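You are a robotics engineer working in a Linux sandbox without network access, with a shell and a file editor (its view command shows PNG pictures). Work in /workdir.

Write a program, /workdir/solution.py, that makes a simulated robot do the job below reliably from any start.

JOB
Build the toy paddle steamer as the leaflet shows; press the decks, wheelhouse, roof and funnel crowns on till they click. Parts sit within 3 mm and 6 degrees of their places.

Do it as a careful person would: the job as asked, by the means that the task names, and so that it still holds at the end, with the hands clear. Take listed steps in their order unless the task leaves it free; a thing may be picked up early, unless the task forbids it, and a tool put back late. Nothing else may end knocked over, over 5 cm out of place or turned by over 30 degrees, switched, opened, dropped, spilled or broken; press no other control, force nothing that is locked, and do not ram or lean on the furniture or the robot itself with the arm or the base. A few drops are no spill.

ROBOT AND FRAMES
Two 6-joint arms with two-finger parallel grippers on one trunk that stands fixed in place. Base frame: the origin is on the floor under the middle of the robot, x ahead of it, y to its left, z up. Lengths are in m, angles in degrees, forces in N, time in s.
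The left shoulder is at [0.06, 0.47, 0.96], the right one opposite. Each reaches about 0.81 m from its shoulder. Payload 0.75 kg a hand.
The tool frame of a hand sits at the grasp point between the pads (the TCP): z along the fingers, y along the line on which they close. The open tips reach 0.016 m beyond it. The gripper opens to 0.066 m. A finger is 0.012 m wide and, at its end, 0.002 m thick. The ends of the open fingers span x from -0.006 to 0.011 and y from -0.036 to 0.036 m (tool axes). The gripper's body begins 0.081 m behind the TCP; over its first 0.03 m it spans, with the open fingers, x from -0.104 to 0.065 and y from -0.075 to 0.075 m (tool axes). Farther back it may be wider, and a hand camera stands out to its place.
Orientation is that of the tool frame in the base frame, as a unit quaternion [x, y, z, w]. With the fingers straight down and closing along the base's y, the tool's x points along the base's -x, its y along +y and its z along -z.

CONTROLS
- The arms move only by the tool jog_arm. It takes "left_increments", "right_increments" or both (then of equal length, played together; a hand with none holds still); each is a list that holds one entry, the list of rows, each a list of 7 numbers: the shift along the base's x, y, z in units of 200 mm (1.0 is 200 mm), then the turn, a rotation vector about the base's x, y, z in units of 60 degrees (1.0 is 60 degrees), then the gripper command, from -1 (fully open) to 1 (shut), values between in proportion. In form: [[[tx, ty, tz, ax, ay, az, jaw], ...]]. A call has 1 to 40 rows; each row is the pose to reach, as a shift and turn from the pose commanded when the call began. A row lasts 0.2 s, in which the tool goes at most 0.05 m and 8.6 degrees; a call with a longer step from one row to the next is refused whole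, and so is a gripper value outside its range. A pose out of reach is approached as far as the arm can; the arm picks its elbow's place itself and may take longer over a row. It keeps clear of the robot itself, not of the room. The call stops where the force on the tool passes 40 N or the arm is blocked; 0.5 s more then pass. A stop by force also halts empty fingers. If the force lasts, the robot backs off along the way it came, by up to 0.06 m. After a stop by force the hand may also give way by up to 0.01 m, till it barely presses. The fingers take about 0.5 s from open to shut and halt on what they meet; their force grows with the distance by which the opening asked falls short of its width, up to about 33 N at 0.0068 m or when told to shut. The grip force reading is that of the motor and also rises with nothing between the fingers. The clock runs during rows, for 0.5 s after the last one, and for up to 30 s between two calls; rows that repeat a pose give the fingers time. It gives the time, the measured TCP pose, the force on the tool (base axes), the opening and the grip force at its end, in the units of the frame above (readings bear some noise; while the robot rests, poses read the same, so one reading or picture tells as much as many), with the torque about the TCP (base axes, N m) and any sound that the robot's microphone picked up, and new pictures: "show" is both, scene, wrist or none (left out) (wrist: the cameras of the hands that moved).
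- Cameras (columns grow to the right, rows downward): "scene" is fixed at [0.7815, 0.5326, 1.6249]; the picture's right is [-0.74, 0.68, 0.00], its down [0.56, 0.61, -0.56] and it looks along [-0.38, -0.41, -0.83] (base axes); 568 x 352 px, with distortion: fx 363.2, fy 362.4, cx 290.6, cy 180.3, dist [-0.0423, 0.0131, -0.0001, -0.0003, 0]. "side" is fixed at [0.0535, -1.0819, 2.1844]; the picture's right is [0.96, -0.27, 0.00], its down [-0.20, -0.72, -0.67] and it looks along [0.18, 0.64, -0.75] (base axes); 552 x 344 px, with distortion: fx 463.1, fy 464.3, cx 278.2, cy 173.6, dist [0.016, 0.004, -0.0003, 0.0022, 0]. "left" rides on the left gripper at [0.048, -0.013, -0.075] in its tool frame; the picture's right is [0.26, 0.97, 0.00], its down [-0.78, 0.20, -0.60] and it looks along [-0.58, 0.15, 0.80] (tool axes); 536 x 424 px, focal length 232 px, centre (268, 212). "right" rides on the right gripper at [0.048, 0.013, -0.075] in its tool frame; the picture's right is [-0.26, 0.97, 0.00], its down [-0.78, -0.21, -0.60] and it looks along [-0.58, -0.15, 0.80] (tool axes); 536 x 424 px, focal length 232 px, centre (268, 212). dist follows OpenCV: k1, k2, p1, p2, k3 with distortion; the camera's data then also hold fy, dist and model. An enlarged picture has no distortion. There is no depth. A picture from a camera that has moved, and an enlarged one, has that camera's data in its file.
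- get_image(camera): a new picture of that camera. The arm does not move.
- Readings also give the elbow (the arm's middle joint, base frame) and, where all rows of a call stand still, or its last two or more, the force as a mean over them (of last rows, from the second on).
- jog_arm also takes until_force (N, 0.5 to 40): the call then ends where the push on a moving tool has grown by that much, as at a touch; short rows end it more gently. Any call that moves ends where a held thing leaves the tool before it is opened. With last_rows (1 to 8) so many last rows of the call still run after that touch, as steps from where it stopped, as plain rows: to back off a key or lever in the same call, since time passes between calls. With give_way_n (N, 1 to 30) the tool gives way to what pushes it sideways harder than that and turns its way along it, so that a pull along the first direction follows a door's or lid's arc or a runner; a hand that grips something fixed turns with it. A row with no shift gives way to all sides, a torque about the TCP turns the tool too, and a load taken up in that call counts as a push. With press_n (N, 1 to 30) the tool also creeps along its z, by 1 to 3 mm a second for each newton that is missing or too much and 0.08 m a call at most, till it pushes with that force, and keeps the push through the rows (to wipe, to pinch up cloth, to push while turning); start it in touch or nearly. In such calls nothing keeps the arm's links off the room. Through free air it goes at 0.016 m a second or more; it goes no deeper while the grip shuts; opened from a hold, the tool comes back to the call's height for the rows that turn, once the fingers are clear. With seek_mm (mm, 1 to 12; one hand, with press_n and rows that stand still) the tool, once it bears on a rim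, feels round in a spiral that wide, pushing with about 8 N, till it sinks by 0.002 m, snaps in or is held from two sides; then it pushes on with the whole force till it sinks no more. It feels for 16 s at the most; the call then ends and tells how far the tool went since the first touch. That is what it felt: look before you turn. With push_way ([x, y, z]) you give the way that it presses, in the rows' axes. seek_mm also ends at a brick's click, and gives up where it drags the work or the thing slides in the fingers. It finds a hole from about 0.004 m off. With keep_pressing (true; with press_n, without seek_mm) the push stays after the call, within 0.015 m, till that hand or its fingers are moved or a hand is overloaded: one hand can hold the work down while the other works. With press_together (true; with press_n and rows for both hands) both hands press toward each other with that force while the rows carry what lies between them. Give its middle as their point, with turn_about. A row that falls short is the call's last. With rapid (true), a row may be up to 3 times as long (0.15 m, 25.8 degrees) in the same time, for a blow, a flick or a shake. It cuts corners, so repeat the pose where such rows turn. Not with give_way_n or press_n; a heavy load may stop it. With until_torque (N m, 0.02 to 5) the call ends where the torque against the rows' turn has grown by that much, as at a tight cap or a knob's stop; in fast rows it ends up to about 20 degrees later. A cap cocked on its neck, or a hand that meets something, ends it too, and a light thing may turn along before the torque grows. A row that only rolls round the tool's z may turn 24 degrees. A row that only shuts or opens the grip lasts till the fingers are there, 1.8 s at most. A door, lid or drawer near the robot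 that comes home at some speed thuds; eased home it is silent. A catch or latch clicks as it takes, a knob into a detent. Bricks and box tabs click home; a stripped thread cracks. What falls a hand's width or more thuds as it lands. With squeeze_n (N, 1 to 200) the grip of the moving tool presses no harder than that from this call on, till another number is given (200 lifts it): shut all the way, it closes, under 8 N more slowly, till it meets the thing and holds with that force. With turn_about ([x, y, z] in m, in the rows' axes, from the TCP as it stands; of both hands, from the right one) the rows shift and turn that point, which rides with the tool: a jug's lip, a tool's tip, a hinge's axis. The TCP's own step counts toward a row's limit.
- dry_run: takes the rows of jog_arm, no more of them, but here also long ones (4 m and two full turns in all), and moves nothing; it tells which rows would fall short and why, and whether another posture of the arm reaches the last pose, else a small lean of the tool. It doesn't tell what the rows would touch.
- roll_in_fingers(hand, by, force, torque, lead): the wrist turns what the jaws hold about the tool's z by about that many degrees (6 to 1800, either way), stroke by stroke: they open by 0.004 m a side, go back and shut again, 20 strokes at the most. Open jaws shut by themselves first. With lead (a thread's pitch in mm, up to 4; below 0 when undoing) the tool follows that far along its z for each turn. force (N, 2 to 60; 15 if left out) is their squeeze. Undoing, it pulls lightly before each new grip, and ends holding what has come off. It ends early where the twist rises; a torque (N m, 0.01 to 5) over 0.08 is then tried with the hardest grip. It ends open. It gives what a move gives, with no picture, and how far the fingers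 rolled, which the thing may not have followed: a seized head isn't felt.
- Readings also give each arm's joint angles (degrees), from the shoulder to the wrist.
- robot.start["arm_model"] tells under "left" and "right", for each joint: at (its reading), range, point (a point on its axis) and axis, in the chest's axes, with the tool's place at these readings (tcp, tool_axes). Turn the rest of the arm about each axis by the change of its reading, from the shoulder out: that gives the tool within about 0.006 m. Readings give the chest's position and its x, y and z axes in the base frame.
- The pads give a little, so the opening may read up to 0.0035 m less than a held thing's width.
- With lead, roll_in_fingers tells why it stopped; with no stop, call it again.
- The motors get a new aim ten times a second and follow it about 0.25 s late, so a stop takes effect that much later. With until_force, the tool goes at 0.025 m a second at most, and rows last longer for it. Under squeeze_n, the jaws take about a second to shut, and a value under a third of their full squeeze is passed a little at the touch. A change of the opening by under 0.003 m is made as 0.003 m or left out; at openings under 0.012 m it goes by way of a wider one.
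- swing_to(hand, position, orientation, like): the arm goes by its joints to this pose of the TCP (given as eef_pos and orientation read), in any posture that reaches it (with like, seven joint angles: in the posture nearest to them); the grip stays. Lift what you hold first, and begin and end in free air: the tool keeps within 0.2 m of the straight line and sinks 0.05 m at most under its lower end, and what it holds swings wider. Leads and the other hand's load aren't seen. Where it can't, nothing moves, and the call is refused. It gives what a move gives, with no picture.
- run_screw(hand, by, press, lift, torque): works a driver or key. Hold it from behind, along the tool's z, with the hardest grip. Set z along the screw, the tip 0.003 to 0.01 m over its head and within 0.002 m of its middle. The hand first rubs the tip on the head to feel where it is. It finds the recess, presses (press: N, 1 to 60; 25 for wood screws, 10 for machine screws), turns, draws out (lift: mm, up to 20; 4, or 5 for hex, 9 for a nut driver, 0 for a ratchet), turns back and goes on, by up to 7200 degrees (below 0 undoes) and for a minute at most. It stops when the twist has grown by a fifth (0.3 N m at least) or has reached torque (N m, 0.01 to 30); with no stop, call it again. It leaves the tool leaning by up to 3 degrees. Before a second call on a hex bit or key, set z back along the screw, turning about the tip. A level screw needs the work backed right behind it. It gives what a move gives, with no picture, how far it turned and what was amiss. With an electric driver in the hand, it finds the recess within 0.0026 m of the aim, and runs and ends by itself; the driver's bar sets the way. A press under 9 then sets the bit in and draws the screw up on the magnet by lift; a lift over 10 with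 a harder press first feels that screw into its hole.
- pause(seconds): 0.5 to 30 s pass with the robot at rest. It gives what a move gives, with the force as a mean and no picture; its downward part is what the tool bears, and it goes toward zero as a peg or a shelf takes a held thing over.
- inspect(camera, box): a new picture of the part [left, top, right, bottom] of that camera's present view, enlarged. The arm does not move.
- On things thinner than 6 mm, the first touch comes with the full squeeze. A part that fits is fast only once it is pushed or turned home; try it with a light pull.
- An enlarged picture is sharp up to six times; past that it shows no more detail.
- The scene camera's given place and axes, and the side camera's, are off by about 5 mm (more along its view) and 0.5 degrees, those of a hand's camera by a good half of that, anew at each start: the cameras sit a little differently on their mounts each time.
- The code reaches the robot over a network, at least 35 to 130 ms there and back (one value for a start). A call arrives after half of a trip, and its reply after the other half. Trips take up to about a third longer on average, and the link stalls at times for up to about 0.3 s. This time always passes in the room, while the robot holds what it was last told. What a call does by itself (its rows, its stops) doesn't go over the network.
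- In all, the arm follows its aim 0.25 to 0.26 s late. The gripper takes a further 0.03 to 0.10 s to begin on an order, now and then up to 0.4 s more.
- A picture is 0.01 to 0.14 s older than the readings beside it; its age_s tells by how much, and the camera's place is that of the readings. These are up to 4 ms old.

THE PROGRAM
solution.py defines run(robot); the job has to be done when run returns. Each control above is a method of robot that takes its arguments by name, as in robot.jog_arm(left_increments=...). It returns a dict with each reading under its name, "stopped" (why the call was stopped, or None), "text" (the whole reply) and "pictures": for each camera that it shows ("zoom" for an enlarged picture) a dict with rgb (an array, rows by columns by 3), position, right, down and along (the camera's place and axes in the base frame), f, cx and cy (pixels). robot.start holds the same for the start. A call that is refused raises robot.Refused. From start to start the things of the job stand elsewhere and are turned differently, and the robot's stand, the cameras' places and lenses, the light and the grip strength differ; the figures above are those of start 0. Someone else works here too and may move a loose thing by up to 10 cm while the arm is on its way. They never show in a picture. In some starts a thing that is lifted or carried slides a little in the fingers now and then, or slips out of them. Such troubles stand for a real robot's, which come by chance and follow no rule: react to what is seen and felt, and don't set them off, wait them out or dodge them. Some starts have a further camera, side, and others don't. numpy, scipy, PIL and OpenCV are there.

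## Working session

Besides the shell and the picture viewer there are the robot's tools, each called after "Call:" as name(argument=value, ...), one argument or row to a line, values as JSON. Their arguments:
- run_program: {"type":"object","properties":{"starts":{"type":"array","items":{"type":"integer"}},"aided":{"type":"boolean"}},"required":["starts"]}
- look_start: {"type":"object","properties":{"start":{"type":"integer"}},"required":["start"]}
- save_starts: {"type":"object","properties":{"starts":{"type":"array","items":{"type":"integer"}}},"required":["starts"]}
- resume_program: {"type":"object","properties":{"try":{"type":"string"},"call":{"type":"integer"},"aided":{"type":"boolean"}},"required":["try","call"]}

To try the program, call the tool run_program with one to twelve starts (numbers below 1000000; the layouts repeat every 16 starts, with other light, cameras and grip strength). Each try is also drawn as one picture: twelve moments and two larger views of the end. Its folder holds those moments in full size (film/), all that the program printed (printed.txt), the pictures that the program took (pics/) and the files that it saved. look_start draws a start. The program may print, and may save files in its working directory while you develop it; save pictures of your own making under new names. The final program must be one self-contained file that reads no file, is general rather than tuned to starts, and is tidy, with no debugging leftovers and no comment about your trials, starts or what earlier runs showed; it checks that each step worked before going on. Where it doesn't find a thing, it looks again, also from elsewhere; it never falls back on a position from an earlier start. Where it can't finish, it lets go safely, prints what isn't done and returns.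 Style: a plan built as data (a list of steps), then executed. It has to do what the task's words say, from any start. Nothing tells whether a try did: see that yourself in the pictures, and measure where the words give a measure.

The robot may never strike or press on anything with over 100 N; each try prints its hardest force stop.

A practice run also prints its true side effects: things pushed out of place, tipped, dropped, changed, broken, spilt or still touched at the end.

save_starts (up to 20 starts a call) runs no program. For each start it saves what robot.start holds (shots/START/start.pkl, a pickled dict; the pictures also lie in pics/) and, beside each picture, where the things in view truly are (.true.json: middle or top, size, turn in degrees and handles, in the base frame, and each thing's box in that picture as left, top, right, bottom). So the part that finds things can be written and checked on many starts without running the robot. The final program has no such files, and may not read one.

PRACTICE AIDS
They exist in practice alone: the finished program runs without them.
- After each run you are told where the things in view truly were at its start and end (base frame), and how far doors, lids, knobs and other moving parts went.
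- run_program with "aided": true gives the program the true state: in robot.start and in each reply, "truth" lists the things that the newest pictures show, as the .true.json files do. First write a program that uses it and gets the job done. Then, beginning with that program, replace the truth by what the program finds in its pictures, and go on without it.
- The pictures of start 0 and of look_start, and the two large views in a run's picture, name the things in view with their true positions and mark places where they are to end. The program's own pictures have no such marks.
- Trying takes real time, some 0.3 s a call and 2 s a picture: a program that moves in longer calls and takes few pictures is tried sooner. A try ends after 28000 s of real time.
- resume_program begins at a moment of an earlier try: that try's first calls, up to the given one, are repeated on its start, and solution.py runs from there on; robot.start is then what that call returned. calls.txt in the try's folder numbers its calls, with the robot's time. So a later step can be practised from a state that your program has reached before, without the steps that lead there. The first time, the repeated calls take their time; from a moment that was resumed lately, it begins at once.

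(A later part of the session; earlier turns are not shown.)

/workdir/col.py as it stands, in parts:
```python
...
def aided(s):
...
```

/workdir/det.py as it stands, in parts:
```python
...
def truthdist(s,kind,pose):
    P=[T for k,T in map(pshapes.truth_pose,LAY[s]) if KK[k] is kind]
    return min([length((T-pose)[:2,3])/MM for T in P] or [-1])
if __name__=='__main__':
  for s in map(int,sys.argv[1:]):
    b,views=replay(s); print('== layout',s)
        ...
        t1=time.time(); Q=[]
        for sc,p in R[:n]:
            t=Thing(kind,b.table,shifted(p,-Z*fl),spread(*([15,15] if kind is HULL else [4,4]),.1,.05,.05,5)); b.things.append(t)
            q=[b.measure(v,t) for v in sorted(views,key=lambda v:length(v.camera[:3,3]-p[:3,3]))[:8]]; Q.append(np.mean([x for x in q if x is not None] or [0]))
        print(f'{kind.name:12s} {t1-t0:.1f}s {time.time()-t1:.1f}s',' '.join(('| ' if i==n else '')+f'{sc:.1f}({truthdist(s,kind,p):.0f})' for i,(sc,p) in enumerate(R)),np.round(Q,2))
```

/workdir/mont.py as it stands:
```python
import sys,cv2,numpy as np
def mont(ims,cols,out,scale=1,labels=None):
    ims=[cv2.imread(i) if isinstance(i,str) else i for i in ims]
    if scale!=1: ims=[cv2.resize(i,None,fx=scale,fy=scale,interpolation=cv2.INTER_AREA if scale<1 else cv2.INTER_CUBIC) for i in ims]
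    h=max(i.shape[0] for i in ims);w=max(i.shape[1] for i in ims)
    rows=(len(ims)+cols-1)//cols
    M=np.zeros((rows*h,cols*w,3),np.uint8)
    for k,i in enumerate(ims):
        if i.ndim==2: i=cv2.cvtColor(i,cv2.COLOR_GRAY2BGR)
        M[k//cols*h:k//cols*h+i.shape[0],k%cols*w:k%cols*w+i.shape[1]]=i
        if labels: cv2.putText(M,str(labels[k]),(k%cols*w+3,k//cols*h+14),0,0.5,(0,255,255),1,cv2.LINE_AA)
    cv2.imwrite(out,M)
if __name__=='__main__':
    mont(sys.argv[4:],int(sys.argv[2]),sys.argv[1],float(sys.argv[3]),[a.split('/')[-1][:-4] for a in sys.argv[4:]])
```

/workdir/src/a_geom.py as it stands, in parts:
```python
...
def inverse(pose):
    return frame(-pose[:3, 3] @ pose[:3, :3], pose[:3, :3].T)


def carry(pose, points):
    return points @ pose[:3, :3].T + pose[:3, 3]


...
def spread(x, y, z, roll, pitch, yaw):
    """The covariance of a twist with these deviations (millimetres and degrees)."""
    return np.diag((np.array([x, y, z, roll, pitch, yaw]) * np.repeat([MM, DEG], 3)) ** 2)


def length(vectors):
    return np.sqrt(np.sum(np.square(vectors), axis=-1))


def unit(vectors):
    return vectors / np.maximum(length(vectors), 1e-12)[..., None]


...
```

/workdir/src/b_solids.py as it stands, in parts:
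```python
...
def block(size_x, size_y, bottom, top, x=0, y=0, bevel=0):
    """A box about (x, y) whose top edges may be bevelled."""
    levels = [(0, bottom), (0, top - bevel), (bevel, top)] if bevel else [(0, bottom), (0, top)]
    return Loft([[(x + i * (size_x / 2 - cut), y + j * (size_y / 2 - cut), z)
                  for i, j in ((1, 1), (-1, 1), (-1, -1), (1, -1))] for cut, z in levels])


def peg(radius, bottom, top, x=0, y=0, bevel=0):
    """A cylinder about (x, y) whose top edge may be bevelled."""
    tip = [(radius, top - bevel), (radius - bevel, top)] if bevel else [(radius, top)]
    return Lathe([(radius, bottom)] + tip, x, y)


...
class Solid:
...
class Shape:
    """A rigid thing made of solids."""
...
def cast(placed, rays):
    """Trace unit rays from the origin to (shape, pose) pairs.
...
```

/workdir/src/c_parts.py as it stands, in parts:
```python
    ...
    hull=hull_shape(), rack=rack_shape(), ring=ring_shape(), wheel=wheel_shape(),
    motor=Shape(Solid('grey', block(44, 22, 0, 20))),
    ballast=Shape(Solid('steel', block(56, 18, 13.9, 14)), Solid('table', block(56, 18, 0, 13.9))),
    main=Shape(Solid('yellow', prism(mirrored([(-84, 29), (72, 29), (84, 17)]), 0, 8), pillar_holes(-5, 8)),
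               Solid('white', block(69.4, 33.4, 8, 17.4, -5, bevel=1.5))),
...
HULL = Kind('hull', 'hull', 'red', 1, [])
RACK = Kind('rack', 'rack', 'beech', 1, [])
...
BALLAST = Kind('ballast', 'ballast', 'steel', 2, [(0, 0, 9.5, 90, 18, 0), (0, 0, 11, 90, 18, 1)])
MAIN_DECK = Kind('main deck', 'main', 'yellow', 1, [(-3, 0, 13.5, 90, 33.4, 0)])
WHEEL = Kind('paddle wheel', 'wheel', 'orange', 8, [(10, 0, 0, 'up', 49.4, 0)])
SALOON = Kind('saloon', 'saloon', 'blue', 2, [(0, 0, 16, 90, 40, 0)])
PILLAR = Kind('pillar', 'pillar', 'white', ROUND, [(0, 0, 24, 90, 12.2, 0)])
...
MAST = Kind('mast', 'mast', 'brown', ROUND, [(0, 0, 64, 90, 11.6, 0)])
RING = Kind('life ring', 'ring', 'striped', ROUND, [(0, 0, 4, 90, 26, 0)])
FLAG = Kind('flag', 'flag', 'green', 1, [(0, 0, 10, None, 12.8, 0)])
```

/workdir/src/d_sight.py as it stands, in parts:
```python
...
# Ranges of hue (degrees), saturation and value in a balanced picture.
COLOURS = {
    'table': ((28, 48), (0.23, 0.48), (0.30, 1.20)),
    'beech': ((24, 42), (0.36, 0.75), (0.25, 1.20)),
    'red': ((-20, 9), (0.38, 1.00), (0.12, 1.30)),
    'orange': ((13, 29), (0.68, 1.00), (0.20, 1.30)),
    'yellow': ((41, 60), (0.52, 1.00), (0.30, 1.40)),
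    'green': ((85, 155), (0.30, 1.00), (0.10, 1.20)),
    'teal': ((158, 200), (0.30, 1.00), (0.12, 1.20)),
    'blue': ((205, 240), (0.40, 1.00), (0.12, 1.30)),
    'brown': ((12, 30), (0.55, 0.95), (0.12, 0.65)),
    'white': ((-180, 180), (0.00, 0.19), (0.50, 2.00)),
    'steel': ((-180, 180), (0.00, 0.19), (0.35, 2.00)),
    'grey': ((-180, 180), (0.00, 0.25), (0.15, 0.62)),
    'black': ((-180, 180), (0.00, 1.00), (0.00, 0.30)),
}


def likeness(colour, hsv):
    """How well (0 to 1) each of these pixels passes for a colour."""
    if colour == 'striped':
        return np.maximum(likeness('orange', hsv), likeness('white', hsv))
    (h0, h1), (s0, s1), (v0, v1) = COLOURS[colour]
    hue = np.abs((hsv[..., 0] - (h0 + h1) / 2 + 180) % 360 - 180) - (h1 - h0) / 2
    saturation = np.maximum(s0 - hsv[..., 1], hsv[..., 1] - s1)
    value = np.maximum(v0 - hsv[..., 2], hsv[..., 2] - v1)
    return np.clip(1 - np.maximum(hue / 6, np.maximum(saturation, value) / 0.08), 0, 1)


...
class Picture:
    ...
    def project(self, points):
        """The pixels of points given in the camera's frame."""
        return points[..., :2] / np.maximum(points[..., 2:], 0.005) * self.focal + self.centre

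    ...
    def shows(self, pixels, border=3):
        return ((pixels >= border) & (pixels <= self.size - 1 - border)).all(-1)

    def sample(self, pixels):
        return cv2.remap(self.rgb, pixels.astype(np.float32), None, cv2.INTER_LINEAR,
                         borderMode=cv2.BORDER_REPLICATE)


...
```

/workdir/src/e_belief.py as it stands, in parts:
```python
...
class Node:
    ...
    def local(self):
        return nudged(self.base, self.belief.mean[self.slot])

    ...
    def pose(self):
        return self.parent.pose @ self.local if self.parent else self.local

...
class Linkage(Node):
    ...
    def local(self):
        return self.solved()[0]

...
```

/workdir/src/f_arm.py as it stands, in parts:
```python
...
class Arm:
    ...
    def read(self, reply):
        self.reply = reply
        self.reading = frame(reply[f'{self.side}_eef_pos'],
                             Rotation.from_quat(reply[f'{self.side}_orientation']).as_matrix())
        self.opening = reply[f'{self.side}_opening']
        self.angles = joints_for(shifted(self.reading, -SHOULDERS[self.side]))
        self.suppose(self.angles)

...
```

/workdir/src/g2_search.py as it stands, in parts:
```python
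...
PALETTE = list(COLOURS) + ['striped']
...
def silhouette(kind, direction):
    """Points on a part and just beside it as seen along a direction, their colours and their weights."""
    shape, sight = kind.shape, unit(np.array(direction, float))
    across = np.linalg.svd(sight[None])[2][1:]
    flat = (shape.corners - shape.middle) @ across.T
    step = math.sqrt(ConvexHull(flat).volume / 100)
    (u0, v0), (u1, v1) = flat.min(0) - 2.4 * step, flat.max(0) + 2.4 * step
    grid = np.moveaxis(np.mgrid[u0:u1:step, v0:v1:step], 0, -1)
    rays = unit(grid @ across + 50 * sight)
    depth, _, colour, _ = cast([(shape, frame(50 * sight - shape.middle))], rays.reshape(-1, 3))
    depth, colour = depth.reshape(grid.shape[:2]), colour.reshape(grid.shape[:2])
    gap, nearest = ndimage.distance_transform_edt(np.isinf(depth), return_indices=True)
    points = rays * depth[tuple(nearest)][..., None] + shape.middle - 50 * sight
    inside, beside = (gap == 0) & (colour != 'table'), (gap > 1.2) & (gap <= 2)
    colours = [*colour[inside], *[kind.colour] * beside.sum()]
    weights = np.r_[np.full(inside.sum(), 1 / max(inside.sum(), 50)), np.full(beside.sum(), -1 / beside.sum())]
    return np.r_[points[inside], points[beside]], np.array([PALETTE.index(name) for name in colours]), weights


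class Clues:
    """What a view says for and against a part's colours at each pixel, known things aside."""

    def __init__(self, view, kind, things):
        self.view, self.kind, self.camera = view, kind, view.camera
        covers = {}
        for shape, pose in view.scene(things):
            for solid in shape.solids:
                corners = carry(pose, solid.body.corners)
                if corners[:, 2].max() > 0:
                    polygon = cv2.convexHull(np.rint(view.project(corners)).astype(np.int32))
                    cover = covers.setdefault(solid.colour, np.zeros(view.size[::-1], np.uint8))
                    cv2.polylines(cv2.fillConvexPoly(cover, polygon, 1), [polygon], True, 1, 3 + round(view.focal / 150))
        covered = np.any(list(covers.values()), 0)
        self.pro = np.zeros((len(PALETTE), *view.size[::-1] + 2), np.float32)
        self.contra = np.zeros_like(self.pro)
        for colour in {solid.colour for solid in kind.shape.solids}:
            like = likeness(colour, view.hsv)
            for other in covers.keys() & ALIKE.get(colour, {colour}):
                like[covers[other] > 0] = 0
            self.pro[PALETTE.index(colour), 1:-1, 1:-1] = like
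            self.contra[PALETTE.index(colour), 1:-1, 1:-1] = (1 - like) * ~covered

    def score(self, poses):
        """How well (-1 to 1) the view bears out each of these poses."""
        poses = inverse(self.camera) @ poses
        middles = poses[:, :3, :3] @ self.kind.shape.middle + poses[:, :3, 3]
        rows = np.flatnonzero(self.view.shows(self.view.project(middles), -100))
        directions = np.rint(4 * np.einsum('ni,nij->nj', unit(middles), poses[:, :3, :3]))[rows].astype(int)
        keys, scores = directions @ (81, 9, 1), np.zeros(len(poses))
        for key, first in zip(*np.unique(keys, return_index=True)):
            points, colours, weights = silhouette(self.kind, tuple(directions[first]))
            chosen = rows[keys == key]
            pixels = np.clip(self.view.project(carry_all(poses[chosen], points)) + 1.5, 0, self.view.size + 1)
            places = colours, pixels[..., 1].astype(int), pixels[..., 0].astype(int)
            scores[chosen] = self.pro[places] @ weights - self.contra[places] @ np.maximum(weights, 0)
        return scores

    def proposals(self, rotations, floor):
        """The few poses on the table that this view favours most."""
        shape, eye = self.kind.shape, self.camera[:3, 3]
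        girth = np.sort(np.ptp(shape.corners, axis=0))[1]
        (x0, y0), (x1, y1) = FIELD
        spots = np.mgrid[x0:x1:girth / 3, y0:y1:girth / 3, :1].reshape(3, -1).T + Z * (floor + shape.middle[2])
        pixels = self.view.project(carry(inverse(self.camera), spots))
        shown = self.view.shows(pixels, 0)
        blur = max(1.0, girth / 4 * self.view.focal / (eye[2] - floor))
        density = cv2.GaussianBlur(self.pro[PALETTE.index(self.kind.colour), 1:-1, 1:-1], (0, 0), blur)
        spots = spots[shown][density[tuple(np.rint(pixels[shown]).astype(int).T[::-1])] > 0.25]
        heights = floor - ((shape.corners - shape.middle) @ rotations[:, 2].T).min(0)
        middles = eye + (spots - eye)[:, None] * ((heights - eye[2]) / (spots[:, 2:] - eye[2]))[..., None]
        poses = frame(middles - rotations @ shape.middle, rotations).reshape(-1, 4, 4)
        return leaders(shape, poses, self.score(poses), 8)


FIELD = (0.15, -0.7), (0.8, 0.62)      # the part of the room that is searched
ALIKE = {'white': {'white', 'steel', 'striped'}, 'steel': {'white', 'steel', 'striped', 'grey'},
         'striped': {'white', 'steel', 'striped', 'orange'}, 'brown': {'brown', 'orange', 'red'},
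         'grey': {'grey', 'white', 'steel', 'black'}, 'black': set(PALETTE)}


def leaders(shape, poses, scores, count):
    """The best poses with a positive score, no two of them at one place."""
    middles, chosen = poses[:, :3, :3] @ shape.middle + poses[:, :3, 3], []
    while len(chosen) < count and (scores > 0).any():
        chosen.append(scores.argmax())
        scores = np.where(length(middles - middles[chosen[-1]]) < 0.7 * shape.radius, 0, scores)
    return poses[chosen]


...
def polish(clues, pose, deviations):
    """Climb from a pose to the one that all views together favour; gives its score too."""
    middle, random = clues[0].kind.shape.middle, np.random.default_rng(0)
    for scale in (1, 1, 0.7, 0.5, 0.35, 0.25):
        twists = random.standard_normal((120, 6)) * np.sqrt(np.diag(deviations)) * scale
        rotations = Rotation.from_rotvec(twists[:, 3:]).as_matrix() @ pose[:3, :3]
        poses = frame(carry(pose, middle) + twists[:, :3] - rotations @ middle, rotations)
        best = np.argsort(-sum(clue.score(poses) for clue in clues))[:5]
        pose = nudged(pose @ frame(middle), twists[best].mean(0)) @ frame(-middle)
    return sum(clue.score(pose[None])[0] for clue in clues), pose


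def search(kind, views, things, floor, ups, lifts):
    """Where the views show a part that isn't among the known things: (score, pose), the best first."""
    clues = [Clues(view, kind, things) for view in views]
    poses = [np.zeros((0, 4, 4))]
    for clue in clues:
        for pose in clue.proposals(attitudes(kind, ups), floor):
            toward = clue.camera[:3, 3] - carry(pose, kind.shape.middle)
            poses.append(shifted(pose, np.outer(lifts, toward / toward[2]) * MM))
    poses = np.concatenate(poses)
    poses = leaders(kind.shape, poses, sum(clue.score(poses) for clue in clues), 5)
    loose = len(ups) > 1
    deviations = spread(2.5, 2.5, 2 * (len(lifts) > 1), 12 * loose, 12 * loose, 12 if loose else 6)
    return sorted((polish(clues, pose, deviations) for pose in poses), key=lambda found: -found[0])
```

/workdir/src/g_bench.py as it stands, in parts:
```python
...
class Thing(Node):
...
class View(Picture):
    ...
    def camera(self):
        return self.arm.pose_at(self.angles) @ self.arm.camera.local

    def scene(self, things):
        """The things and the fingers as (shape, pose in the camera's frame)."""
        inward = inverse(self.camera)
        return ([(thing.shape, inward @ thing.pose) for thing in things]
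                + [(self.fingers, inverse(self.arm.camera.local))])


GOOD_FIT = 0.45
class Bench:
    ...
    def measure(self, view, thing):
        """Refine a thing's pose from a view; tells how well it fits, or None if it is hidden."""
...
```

View /workdir/v/a.png

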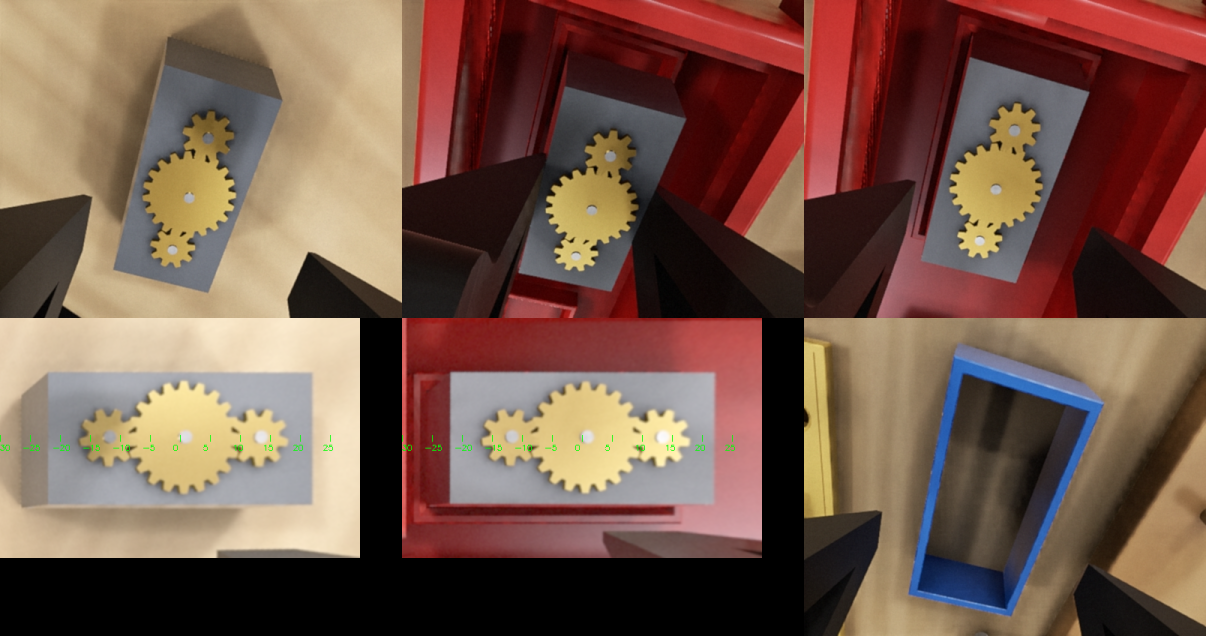

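```bash
cd /workdir && python - <<'E'
s=open('src/d_sight.py').read()
a=s.index("COLOURS = {"); b=s.index("def likeness")
s=s[:a]+'''COLOURS = {
    'table': ((27, 38), (0.26, 0.56), (0.25, 1.20)),
    'beech': ((26, 38), (0.36, 0.72), (0.25, 1.20)),
    'red': ((-15, 10), (0.40, 1.00), (0.14, 1.30)),
    'orange': ((13, 27), (0.68, 1.00), (0.22, 1.30)),
    'yellow': ((35, 58), (0.64, 1.00), (0.25, 1.40)),
    'cream': ((42, 58), (0.41, 0.85), (0.40, 1.40)),
    'green': ((85, 142), (0.33, 1.00), (0.12, 1.20)),
    'teal': ((152, 198), (0.30, 1.00), (0.12, 1.20)),
    'blue': ((208, 242), (0.35, 1.00), (0.14, 1.30)),
    'brown': ((16, 27), (0.60, 0.95), (0.18, 0.68)),
    'white': ((-180, 180), (0.00, 0.21), (0.50, 2.00)),
    'steel': ((-180, 180), (0.00, 0.17), (0.45, 2.00)),
    'grey': ((-180, 180), (0.00, 0.22), (0.18, 0.62)),
    'dusk': ((-180, 180), (0.00, 1.00), (0.00, 0.50)),
    'black': ((-180, 180), (0.00, 1.00), (0.00, 0.28)),
}


'''+s[b:]
s=s.replace("hue / 6","hue / 4")
open('src/d_sight.py','w').write(s)
s=open('src/c_parts.py').read()
s=s.replace("motor=Shape(Solid('grey', block(44, 22, 0, 20))),","""motor=Shape(Solid('grey', block(44, 22, 19.9, 20)), Solid('dusk', block(44, 22, 0, 19.9)),
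                *[Solid('cream', peg(r, 20, 20.5, x), exact=False) for x, r in ((0, 9), (12.7, 4), (-12.7, 4))]),""")
s=s.replace("Solid('table', block(56","Solid('dusk', block(56")
open('src/c_parts.py','w').write(s)
s=open('src/g2_search.py').read()
a=s.index("    inside, beside = "); b=s.index("class Clues")
s=s[:a]+'''    inside, beside = gap == 0, (gap > 1.2) & (gap <= 2)
    colours = np.array([PALETTE.index(name) for name in colour[inside | beside]])
    weights = np.where(inside, np.where(colour == 'dusk', 0.4, 1), 0)
    return points[inside | beside], colours, (weights / weights.sum() + beside / beside.sum())[inside | beside]


'''+s[b:]
a=s.index("        self.pro = np.zeros"); b=s.index("    def score")
s=s[:a]+'''        self.votes = np.zeros((len(PALETTE), *view.size[::-1] + 2), np.float32)
        self.votes[0, 1:-1, 1:-1] = (likeness('table', view.hsv) - 1) * ~covered
        for colour in {solid.colour for solid in kind.shape.solids}:
            like = likeness(colour, view.hsv)
            for other in covers.keys() & ALIKE.get(colour, {colour}):
                like[covers[other] > 0] = 0
            for stripe in ('orange', 'white') if colour == 'striped' else ():
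                like *= cv2.dilate(like * likeness(stripe, view.hsv), np.ones((round(view.focal / 16),) * 2))
            self.votes[PALETTE.index(colour), 1:-1, 1:-1] = like - 0.6 * (1 - like) * ~covered
            self.votes[0, 1:-1, 1:-1] = np.minimum(self.votes[0, 1:-1, 1:-1], -like * (colour == kind.colour))

'''+s[b:]
s=s.replace("""            places = colours, pixels[..., 1].astype(int), pixels[..., 0].astype(int)
            scores[chosen] = self.pro[places] @ weights - self.contra[places] @ np.maximum(weights, 0)
""","""            scores[chosen] = self.votes[colours, pixels[..., 1].astype(int), pixels[..., 0].astype(int)] @ weights
""")
s=s.replace("self.pro[PALETTE.index(self.kind.colour), 1:-1, 1:-1], (0, 0), blur)","self.votes[PALETTE.index(self.kind.colour), 1:-1, 1:-1].clip(0), (0, 0), blur)").replace("> 0.25]","> 0.2]")
a=s.index("ALIKE = "); b=s.index("def leaders")
s=s[:a]+'''ALIKE = {'white': {'white', 'steel', 'striped'}, 'steel': {'white', 'steel', 'striped', 'grey'},
         'striped': {'white', 'steel', 'striped', 'orange'}, 'brown': {'brown', 'orange', 'red'},
         'yellow': {'yellow', 'orange'}, 'cream': {'cream', 'yellow'}, 'grey': {'grey', 'white', 'steel', 'black'},
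         'dusk': set(PALETTE), 'black': set(PALETTE) - {'white', 'cream'}}


'''+s[b:]
open('src/g2_search.py','w').write(s)
s=open('det.py').read()
s=s.replace("        print(f'{kind.name:12s} {t1-t0:.1f}s {time.time()-t1:.1f}s',","""        if kind is RING and R:
            m,r=[[t for t in b.things if t.kind is k][0].local[:3,3] for k in (MAST,RING)]; t=Thing(RACK,b.table,at(*m[:2]/MM,0,math.atan2(*(r-m)[1::-1])/DEG),spread(3,3,.1,.05,.05,2)); b.things.append(t); Q.append(np.mean([x for x in [b.measure(v,t) for v in views] if x is not None] or [0]))
        R=R[:n+1]
        if '-v' in sys.argv or len(R)<n or min(Q)<.5 or R[n-1][0]<1 or max(truthdist(s,kind,p) for sc,p in R[:n])>20 or (len(R)>n and kind not in(HULL,FLAG) and R[n][0]>.5*R[n-1][0]): print(f'{kind.name:12s}',""").replace("map(int,sys.argv[1:])","[int(a) for a in sys.argv[1:] if a!='-v']")
open('det.py','w').write(s)
E
time (python det.py 0 1 2 3 4 5 6 7 > v/d0.txt & python det.py 8 9 10 11 12 13 14 15 > v/d1.txt; wait); cat v/d0.txt v/d1.txt
```

```text
== layout 0
hull         0.7(12) | 0.7(33) [0.72]
main deck     []
saloon       0.9(2) [0.75]
wheelhouse   0.8(-1) [0.6]
upper deck   4.6(-1) | 2.9(-1) [0.66]
mast         1.0(1) [0.46]
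ballast      2.7(1) | 2.0(7) [0.91]
pillar       2.0(2) 1.7(147) 1.3(36) 1.3(409) | 1.1(136) [0.76 0.35 0.38 0.35]
life ring     []
crown        2.5(2) 2.4(3) | 1.3(377) [0.57 0.52]
flag         0.5(2) | 0.5(647) [0.59]
== layout 1
hull         0.8(5) | 0.6(7) [0.74]
main deck     []
wheelhouse    []
upper deck   4.7(-1) | 2.8(-1) [0.66]
funnel       1.0(4) 0.7(6) [0.55 0.62]
ballast      2.0(5) | 1.3(255) [0.84]
pillar       3.3(7) 2.4(5) 1.5(259) 1.4(135) | 1.3(254) [0.65 0.81 0.34 0.42]
life ring    0.2(4) [0.47 0.76]
motor        0.4(238) | 0.4(263) [0.32]
crown        2.6(368) 1.5(508) | 1.5(508) [0.79 0.28]
== layout 2
hull         0.7(3) | 0.7(21) [0.77]
main deck     []
upper deck   4.4(-1) | 2.6(-1) [0.53]
ballast      2.7(4) | 2.1(361) [0.94]
pillar       4.1(6) 2.6(190) 1.7(152) 1.2(400) | 1.2(6) [0.8  0.42 0.32 0.25]
life ring    1.3(5) [0.5  0.69]
crown        3.1(5) 2.3(255) | 0.5(961) [0.73 0.83]
flag          []
== layout 3
hull         0.8(22) | 0.6(15) [0.7]
main deck     []
wheelhouse   0.8(-1) [0.53]
paddle wheel 1.4(13) [0.39]
upper deck   4.5(-1) | 2.7(-1) [0.52]
ballast      3.8(11) | 3.5(9) [0.9]
pillar       2.6(13) 2.2(13) 1.8(310) 1.6(12) | 1.5(292) [0.7  0.72 0.21 0.75]
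life ring     []
crown        4.5(191) 4.4(191) | 3.5(13) [0.78 0.76]
== layout 4
hull         0.8(5) | 0.7(14) [0.76]
main deck     []
upper deck   4.8(-1) | 2.6(-1) [0.55]
ballast      2.5(5) | 1.6(255) [0.93]
pillar       3.0(6) 2.1(6) 1.3(260) 1.2(323) | 1.2(242) [0.78 0.78 0.36 0.4 ]
life ring     []
crown        2.3(116) 1.0(273) | 0.9(192) [0.76 0.18]
flag         0.8(8) [0.58]
== layout 5
hull         0.7(9) | 0.6(13) [0.68]
main deck     []
saloon        []
wheelhouse   0.9(-1) [0.69]
upper deck   2.3(-1) | 2.3(-1) [0.23]
pillar       4.0(10) 3.7(11) 2.6(10) 2.4(11) | 1.9(257) [0.68 0.7  0.71 0.76]
life ring     []
crown        2.8(12) 1.9(512) | 1.9(512) [0.74 0.28]
flag         0.8(11) [0.54]
== layout 6
hull         0.8(8) | 0.7(27) [0.74]
main deck     []
saloon       0.3(288) | 0.2(264) [0.25]
paddle wheel 1.5(1) [0.26]
upper deck   5.0(-1) | 2.6(-1) [0.51]
ballast      2.1(391) | 1.9(2) [0.47]
pillar       3.4(5) 2.6(4) 2.4(3) 1.5(121) | 1.2(136) [0.68 0.74 0.62 0.29]
life ring    0.9(3) [0.46 0.68]
crown        3.6(289) 2.3(4) | 1.0(263) [0.71 0.77]
flag          []
== layout 7
hull         0.7(6) | 0.7(5) [0.72]
main deck     []
wheelhouse   1.0(-1) [0.71]
upper deck   4.7(-1) | 3.1(-1) [0.58]
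mast         1.2(3) [0.47]
pillar       3.7(3) 3.1(3) 2.5(55) 2.3(2) | 1.7(173) [0.8  0.62 0.37 0.7 ]
life ring     []
crown        2.5(5) 2.4(4) | 2.0(235) [0.54 0.53]
flag         0.9(3) | 0.7(1) [0.65]
== layout 8
hull         0.8(31) | 0.8(27) [0.71]
main deck     []
upper deck   5.2(-1) | 2.6(-1) [0.6]
ballast      2.1(5) | 1.6(374) [0.77]
pillar       2.8(6) 2.5(6) 2.2(4) 1.4(169) | 1.3(151) [0.75 0.77 0.73 0.33]
life ring     []
crown        2.3(233) 1.9(5) | 0.8(425) [0.61 0.67]
== layout 9
hull         0.7(9) | 0.6(19) [0.74]
main deck     []
upper deck   3.9(-1) | 3.0(-1) [0.62]
ballast      3.0(7) | 1.8(287) [0.94]
pillar       2.3(8) 2.1(7) 1.8(336) 1.5(352) | 1.4(596) [0.76 0.72 0.37 0.29]
life ring     []
crown        2.5(10) 2.3(65) | 0.7(135) [0.71 0.66]
flag         1.1(11) | 1.0(11) [0.37]
== layout 10
hull         0.7(12) | 0.6(14) [0.76]
main deck     []
wheelhouse    []
upper deck   2.6(-1) | 2.3(-1) [0.64]
pillar       3.9(7) 2.6(6) 2.6(6) 2.1(6) | 1.4(218) [0.74 0.8  0.77 0.79]
life ring    1.0(6) [0.47 0.71]
motor        1.3(5) | 1.0(244) [0.84]
crown        2.3(8) 2.1(92) | 0.9(263) [0.6  0.61]
== layout 11
hull         0.6(16) | 0.6(17) [0.74]
main deck     []
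wheelhouse    []
upper deck   4.9(-1) | 3.4(-1) [0.59]
ballast      2.8(4) | 2.0(312) [0.89]
pillar       2.2(7) 2.1(5) 1.9(5) 1.8(5) | 1.6(101) [0.76 0.67 0.75 0.75]
life ring     []
crown        2.4(191) 2.3(5) | 1.1(54) [0.68 0.76]
== layout 12
hull         0.9(7) | 0.8(46) [0.76]
main deck     []
upper deck   4.4(-1) | 3.3(-1) [0.55]
ballast      2.5(6) | 1.6(308) [0.92]
pillar       3.3(7) 2.5(7) 2.3(6) 1.6(299) | 1.6(318) [0.75 0.78 0.75 0.37]
life ring    0.2(6) [0.46 0.66]
motor        1.2(4) | 0.6(435) [0.44]
crown        3.2(8) 2.1(293) | 0.6(726) [0.79 0.81]
== layout 13
hull         0.7(15) | 0.6(34) [0.73]
main deck     []
upper deck   4.6(-1) | 2.3(-1) [0.58]
funnel       1.6(7) 0.9(6) [0.64 0.57]
ballast      3.0(268) | 2.7(7) [0.48]
pillar       3.7(7) 3.5(7) 2.8(8) 2.8(7) | 1.5(187) [0.73 0.77 0.76 0.81]
life ring     []
crown        2.2(6) 1.5(95) | 1.1(811) [0.79 0.76]
== layout 14
hull         0.8(14) | 0.6(8) [0.74]
main deck     []
saloon       0.1(361) [0.21]
wheelhouse   0.5(-1) [0.63]
upper deck   3.7(-1) | 2.7(-1) [0.62]
ballast      2.7(8) | 1.9(275) [0.93]
pillar       3.9(6) 2.4(6) 1.9(2) 1.7(6) | 1.5(165) [0.79 0.81 0.79 0.67]
life ring     []
crown        3.4(195) 3.1(6) | 0.5(202) [0.74 0.78]
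flag         0.6(725) | 0.6(725) [0.37]
== layout 15
hull         0.9(32) | 0.8(19) [0.7]
main deck     []
wheelhouse   0.9(-1) [0.58]
upper deck   5.3(-1) | 2.7(-1) [0.61]
ballast      2.5(8) | 1.4(266) [0.89]
pillar       3.1(7) 2.8(9) 2.4(7) 1.8(10) | 1.2(193) [0.77 0.79 0.74 0.72]
life ring     []
crown        1.5(87) 1.2(774) | 1.1(774) [0.66 0.21]
real	1m18.290s
user	2m28.936s
sys	0m2.862s
```

```bash
cd /workdir && sed -i "s/main=Shape(Solid('yellow'/main=Shape(Solid('cream'/; s/'main', 'yellow'/'main', 'cream'/" src/c_parts.py && python det.py 0 5 -v; python - <<'E'
from col import *
import g2_search as G
from mont import mont
b,views=aided(5); ims=[]
for kind,i in ((PILLAR,0),(SALOON,2),(RING,1)):
    c=Clues(views[i],kind,[t for t in b.things if t.kind is not kind])
    ims+=[(views[i].rgb.clip(0,1)[...,::-1]*255).astype(np.uint8)]+[((c.votes[k]+1)*127).astype(np.uint8) for k in (0,PALETTE.index(kind.colour))]
mont(ims,3,'v/a.png',.75)
E
```

```text
== layout 0
hull         0.7(12) | 0.7(33) [0.72]
main deck    3.1(4) [0.58]
saloon       1.3(3) [0.75]
wheelhouse   0.7(-1) [0.6]
paddle wheel 2.4(3) [0.72]
upper deck   4.6(-1) | 2.9(-1) [0.66]
roof         2.0(-1) | 0.3(-1) [0.78]
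funnel       2.7(3) 2.6(2) | 0.3(666) [0.63 0.6 ]
mast         1.0(3) [0.56]
ballast      2.7(2) | 2.3(6) [0.91]
pillar       2.0(3) 1.7(148) 1.3(410) 1.2(270) | 1.1(3) [0.77 0.36 0.35 0.34]
life ring     []
motor        3.1(3) | 0.6(591) [0.88]
crown        2.4(3) 1.3(376) | 0.5(503) [0.55 0.77]
flag         0.5(629) | 0.5(3) [0.14]
== layout 5
hull         0.7(9) | 0.6(13) [0.68]
main deck    1.8(25) [0.66]
saloon        []
wheelhouse    []
paddle wheel 2.2(19) [0.66]
upper deck   2.4(-1) | 2.3(-1) [0.17]
roof         3.5(-1) [0.76]
funnel       1.3(21) 1.3(21) [0.61 0.56]
mast         2.7(16) [0.56]
ballast      3.1(21) | 1.4(129) [0.77]
pillar       4.1(17) 3.7(18) 2.5(15) 2.5(17) | 1.9(261) [0.74 0.71 0.72 0.76]
life ring     []
motor        2.2(20) [0.87]
crown        2.8(19) 1.9(515) | 1.9(515) [0.75 0.28]
flag         2.7(19) | 2.2(18) [0.51]
```

View /workdir/v/a.png

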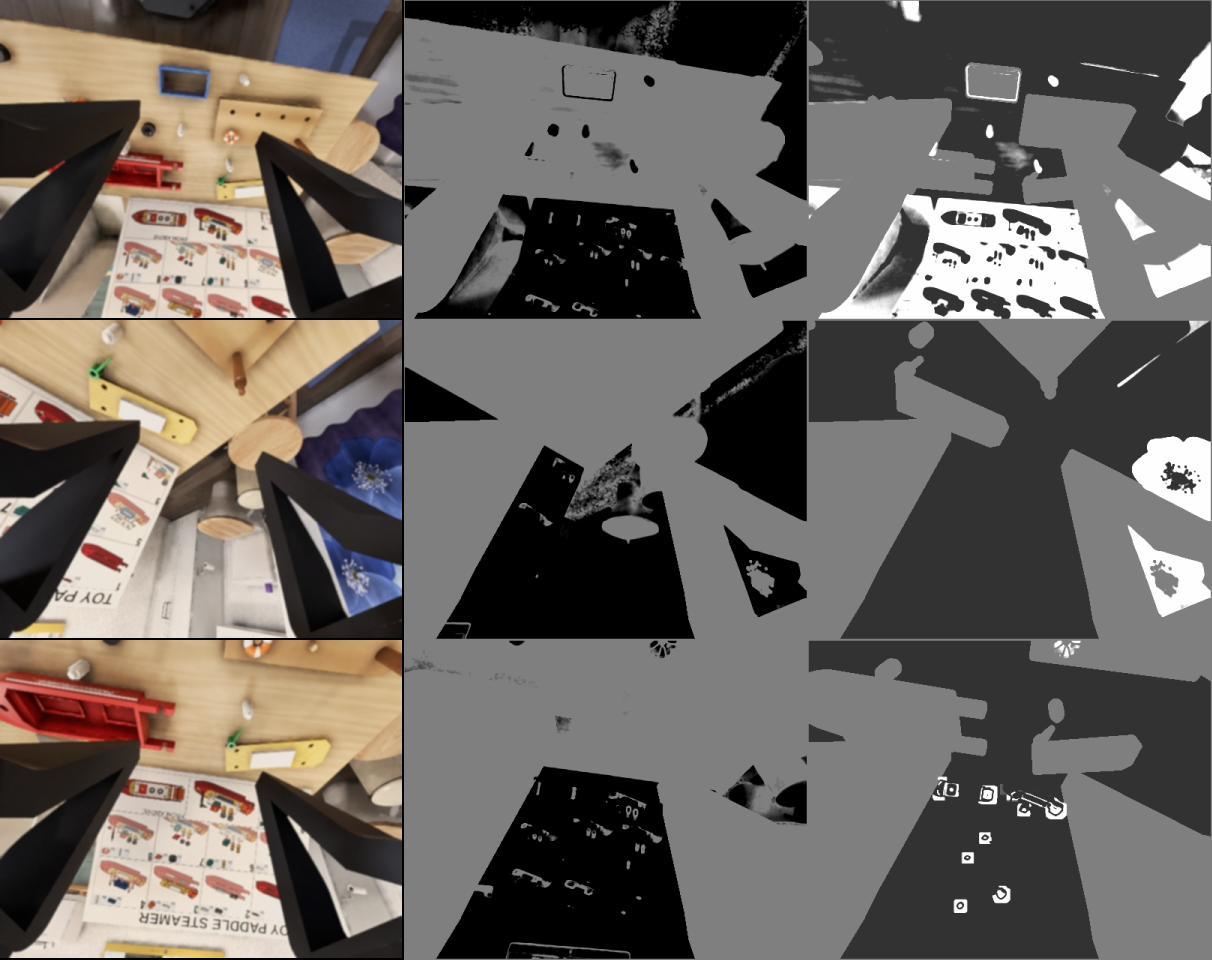

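```bash
cd /workdir && python - <<'E'
s=open('src/g2_search.py').read()
a=s.index("    step = math.sqrt(ConvexHull"); b=s.index("    grid = np.moveaxis")
s=s[:a]+'''    step = math.sqrt(ConvexHull(flat).volume / 300)
    margin = max(1, 2.5 * MM / step)
    (u0, v0), (u1, v1) = flat.min(0) - (margin + 1.4) * step, flat.max(0) + (margin + 1.4) * step
'''+s[b:]
a=s.index("    inside, beside = "); b=s.index("class Clues")
s=s[:a]+'''    inside, beside = np.flatnonzero(gap == 0), np.flatnonzero((gap > margin) & (gap <= margin + 1))
    random = np.random.default_rng(0)
    inside, beside = random.permutation(inside)[:110], random.permutation(beside)[:50]
    weights = np.where(colour.ravel()[inside] == 'dusk', 0.4, 1)
    return (points.reshape(-1, 3)[np.r_[inside, beside]],
            np.array([PALETTE.index(name) for name in colour.ravel()[np.r_[inside, beside]]]),
            np.r_[weights / weights.sum(), np.full(len(beside), 1 / len(beside))])


'''+s[b:]
s=s.replace("""        self.votes[0, 1:-1, 1:-1] = (likeness('table', view.hsv) - 1) * ~covered
""","""        wooden = likeness('table', view.hsv)
        against = (0.2 + 0.6 * wooden * (view.hsv[..., 2] > 0.45)) * ~covered
        self.votes[0, 1:-1, 1:-1] = 0.7 * (wooden - 1) * ~covered
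""")
s=s.replace("like - 0.6 * (1 - like) * ~covered","like - (1 - like) * against").replace("-like * (colour == kind.colour))","-2 * like * (colour == kind.colour))")
s=s.replace("spots = np.mgrid[x0:x1:girth / 3, y0:y1:girth / 3, :1]","pitch = 2 * MM + girth / 7\n        spots = np.mgrid[x0:x1:pitch, y0:y1:pitch, :1]")
s=s.replace("for clue in clues), 5)","for clue in clues), 7)")
s+='''

def adopt(bench, kind, views, pose, covariance):
    """Take a found part among the known things, provided that its edges fit in the nearest views."""
    belief = bench.belief
    before = belief.mean.copy(), belief.covariance.copy()
    thing = Thing(kind, bench.table, inverse(bench.table.pose) @ pose, covariance)
    nearest = sorted(views, key=lambda view: length(view.camera[:3, 3] - pose[:3, 3]))
    fits = (bench.measure(view, thing) for view in nearest)
    qualities = list(itertools.islice((quality for quality in fits if quality is not None), 6))
    thing.qualities = qualities  # DEV
    if qualities and np.mean(qualities[:3]) > GOOD_FIT:
        bench.things.append(thing)
        return thing
    belief.mean, belief.covariance = before
    return None
'''
open('src/g2_search.py','w').write(s)
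s=open('det.py').read()
a=s.index("        for sc,p in R[:n]:"); b=s.index("        if kind is RING")
s=s[:a]+'''        out=[]; got=0; bad=False
        for sc,p in R:
            t=adopt(b,kind,views,p,spread(*([15,15] if kind is HULL else [4,4]),.1,.05,.05,5) if kind is not WHEEL else spread(4,4,1,8,8,5)); got+=bool(t)
            d=truthdist(s,kind,t.pose if t else p); out.append(f'{sc:.1f}({d:.0f})'+(f'q{np.mean(t.qualities[:3]):.2f}' if t else 'X')); bad|=bool(t) and (d>25 and kind is not CROWN or sc<.9 or np.mean(t.qualities[:3])<.55) or not t
            if got==n: break
'''+s[b:]
a=s.index("        R=R[:n+1]")
s=s[:a]+"        if bad or got<n or '-v' in sys.argv: print(f'{kind.name:12s}',*out)\n"
s=s.replace("kind is RING and R:","kind is RING and got:")
open('det.py','w').write(s)
E
time (python det.py 0 1 2 3 4 5 6 7 > v/d0.txt & python det.py 8 9 10 11 12 13 14 15 > v/d1.txt; wait); cat v/d0.txt v/d1.txt
```

```text
== layout 0
hull         0.8(1)q0.75
mast         1.1(3)q0.46
pillar       1.8(2)q0.85 0.7(2)q0.68 0.5(3)q0.83 0.4(76)X 0.4(83)X 0.3(97)X 0.3(79)X
life ring   
crown        2.9(4)q0.53 1.3(376)q0.82
== layout 1
hull         0.8(6)q0.78
funnel       2.4(8)q0.55 0.7(8)q0.62
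life ring   
motor       
crown        2.7(367)q0.79 0.9(8)q0.49
== layout 2
hull         0.8(5)q0.80
main deck    3.9(5)q0.54
life ring    1.6(5)q0.52
== layout 3
hull         0.8(11)q0.68
wheelhouse   0.7(-1)q0.57
life ring   
== layout 4
hull         0.8(4)q0.75
main deck   
life ring    0.4(5)X
crown        2.3(117)q0.76 0.9(4)q0.76
== layout 5
hull         0.7(11)q0.71
saloon      
funnel       1.9(18)q0.61 1.8(16)q0.54
life ring   
flag         3.2(15)q0.49
== layout 6
hull         0.8(1)q0.77
saloon      
upper deck   5.0(-1)q0.50
life ring    1.5(3)q0.47
flag         4.1(5)q0.54
== layout 7
hull         0.9(4)q0.74
upper deck   4.8(-1)q0.53
funnel       1.9(5)q0.51 1.3(3)q0.68
mast         1.2(5)X
life ring    1.0(4)X
== layout 8
main deck    3.2(11)q0.48
upper deck   5.3(-1)X 0.5(-1)X 0.4(-1)X 0.4(-1)X
funnel       2.7(4)q0.62 2.3(3)q0.55
life ring   
== layout 9
hull         0.8(9)q0.75
main deck    3.2(11)X
wheelhouse   1.9(-1)q0.54
life ring   
flag         1.5(12)X 1.3(8)X 0.6(4)X 0.5(618)X
== layout 10
hull         0.9(6)q0.76
main deck    3.5(12)q0.54
life ring    2.0(7)q0.51
== layout 11
hull         0.8(4)q0.73
funnel       3.0(5)q0.69 1.7(5)q0.54
life ring   
== layout 12
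hull         0.8(4)q0.79
life ring   
motor        1.9(1)X 0.3(410)X 0.1(437)X
== layout 13
hull         0.8(6)q0.73
main deck   
upper deck   5.3(-1)q0.50
life ring    0.4(7)q0.49
flag         2.9(7)q0.54
== layout 14
hull         0.8(10)q0.75
main deck   
saloon      
wheelhouse   1.0(-1)q0.54
paddle wheel 1.1(9)q0.53
upper deck   4.0(-1)q0.51
mast        
pillar       0.4(9)q0.81 0.4(11)q0.60 0.3(542)X 0.2(198)X
life ring   
crown        3.6(197)q0.78 2.1(11)q0.55
== layout 15
hull         0.9(7)q0.73
wheelhouse   0.8(-1)q0.58
upper deck   5.1(-1)q0.51
life ring   
motor        0.7(558)X 0.5(532)X 0.5(275)X
real	2m13.646s
user	4m16.197s
sys	0m3.765s
```

```bash
cd /workdir && cat > diag.py <<'E'
from col import *
from mont import mont
rows=[]; cache={}
for a in sys.argv[1:]:
    s,k,*j=a.split(':'); s=int(s); kind=KK[k]
    if s not in cache: cache.clear(); cache[s]=aided(s)
    b,views=cache[s]; t=[t for t in b.things if t.kind is kind][int(j[0]) if j else 0]
    vs=sorted([v for v in views if v.shows(v.project(carry(inverse(v.camera)@t.pose,t.shape.middle))) and cast(v.scene([]),unit(carry(inverse(v.camera)@t.pose,t.shape.middle))[None])[1][0]<0],key=lambda v:length(v.camera[:3,3]-t.pose[:3,3]))[:3]
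    sc=[]
    for v in vs:
        c=Clues(v,kind,b.things[:1]); p=carry(inverse(v.camera)@t.pose,t.shape.middle); u=v.project(p); r=max(16,1.3*t.shape.radius*v.focal/p[2]); M=np.array([[70/r,0,70-u[0]*70/r],[0,70/r,70-u[1]*70/r]]); sc.append(c.score(t.pose[None])[0])
        rows+=[cv2.warpAffine(im,M,(140,140)) for im in [(v.rgb.clip(0,1)[...,::-1]*255).astype(np.uint8)]+[((c.votes[k,1:-1,1:-1].clip(-1)+1)*127).astype(np.uint8) for k in (0,PALETTE.index(kind.colour))]]
    rows+=[np.zeros((140,140),np.uint8)]*(9-3*len(vs)); print(a,np.round(sc,2))
mont(rows,9,'v/a.png')
E
python diag.py 0:pillar:0 1:motor 4:main 13:main 5:saloon 14:pillar:0 14:mast 14:ring
```

```text
0:pillar:0 [0.41]
1:motor [0.41 0.27]
4:main [0.4  0.45 0.61]
13:main [0.74 0.57 0.72]
5:saloon [0.34 0.67 0.28]
14:pillar:0 [0.9  0.73 0.81]
14:mast [0.66 0.62 0.56]
14:ring [0.39 0.25]
```

View /workdir/v/a.png

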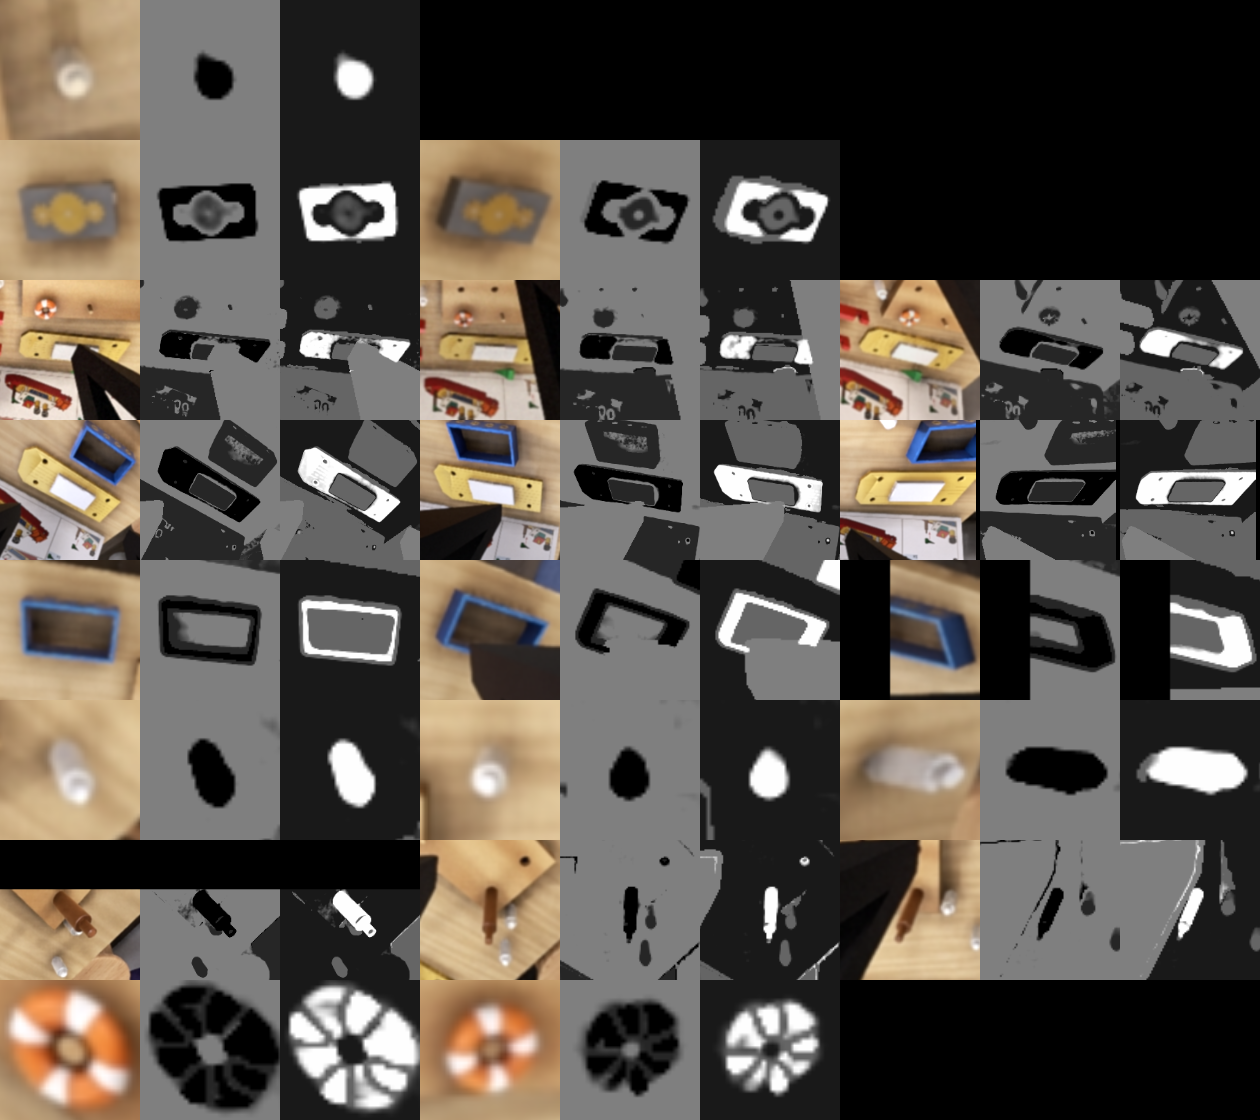

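```bash
cd /workdir && python - <<'E'
s=open('src/g2_search.py').read()
s=s.replace("def score(self, poses):","def score(self, poses, strictness=0.4):")
s=s.replace("""astype(int)] @ weights
        return scores""","""astype(int)] @ (weights * np.where(colours, 1, strictness))
        return np.maximum(scores, scores / 4)""")
s=s.replace("clue.score(pose[None])[0]","clue.score(pose[None], 0.8)[0]").replace("sum(clue.score(poses) for clue in clues))[:5]","sum(clue.score(poses, 0.6) for clue in clues))[:5]")
open('src/g2_search.py','w').write(s)
E
cat > wm.py <<'E'
from col import *
from mont import mont
ims=[]
for s in map(int,sys.argv[1:]):
    b,views=aided(s); g=np.mgrid[.9:.15:-.004,.62:-.7:-.004,:1][...,0].transpose(1,2,0)+Z*b.table.pose[2,3]; W=0;A=0;C=0
    for v in views:
        P=carry(inverse(v.camera),g); px=v.project(P); cov=np.zeros(v.size[::-1],np.uint8)
        for shape,pose in v.scene(b.things):
            for so in shape.solids: cv2.fillConvexPoly(cov,cv2.convexHull(np.rint(v.project(carry(pose,so.body.corners))).astype(np.int32)),1)
        ok=cv2.remap(1-cv2.dilate(cov,np.ones((5,5))),px.astype(np.float32),None,cv2.INTER_NEAREST)*(P[...,2]>0.01); w=ok*unit(v.camera[:3,3]-g)[...,2]**4
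        rgb=v.sample(px); hsv=cv2.cvtColor(rgb,cv2.COLOR_RGB2HSV); W=W+w; A=A+w*likeness('table',hsv)*(hsv[...,2]>.35); C=C+rgb*w[...,None]
    ims+=[((C/(W+1e-9)[...,None]).clip(0,1)[...,::-1]*255).astype(np.uint8),((A+.002)/(W+.004)*255).astype(np.uint8)]
mont(ims,4,'v/a.png')
E
python wm.py 0 2 4 6 9 10 13 14
```

```text
(no output)
```

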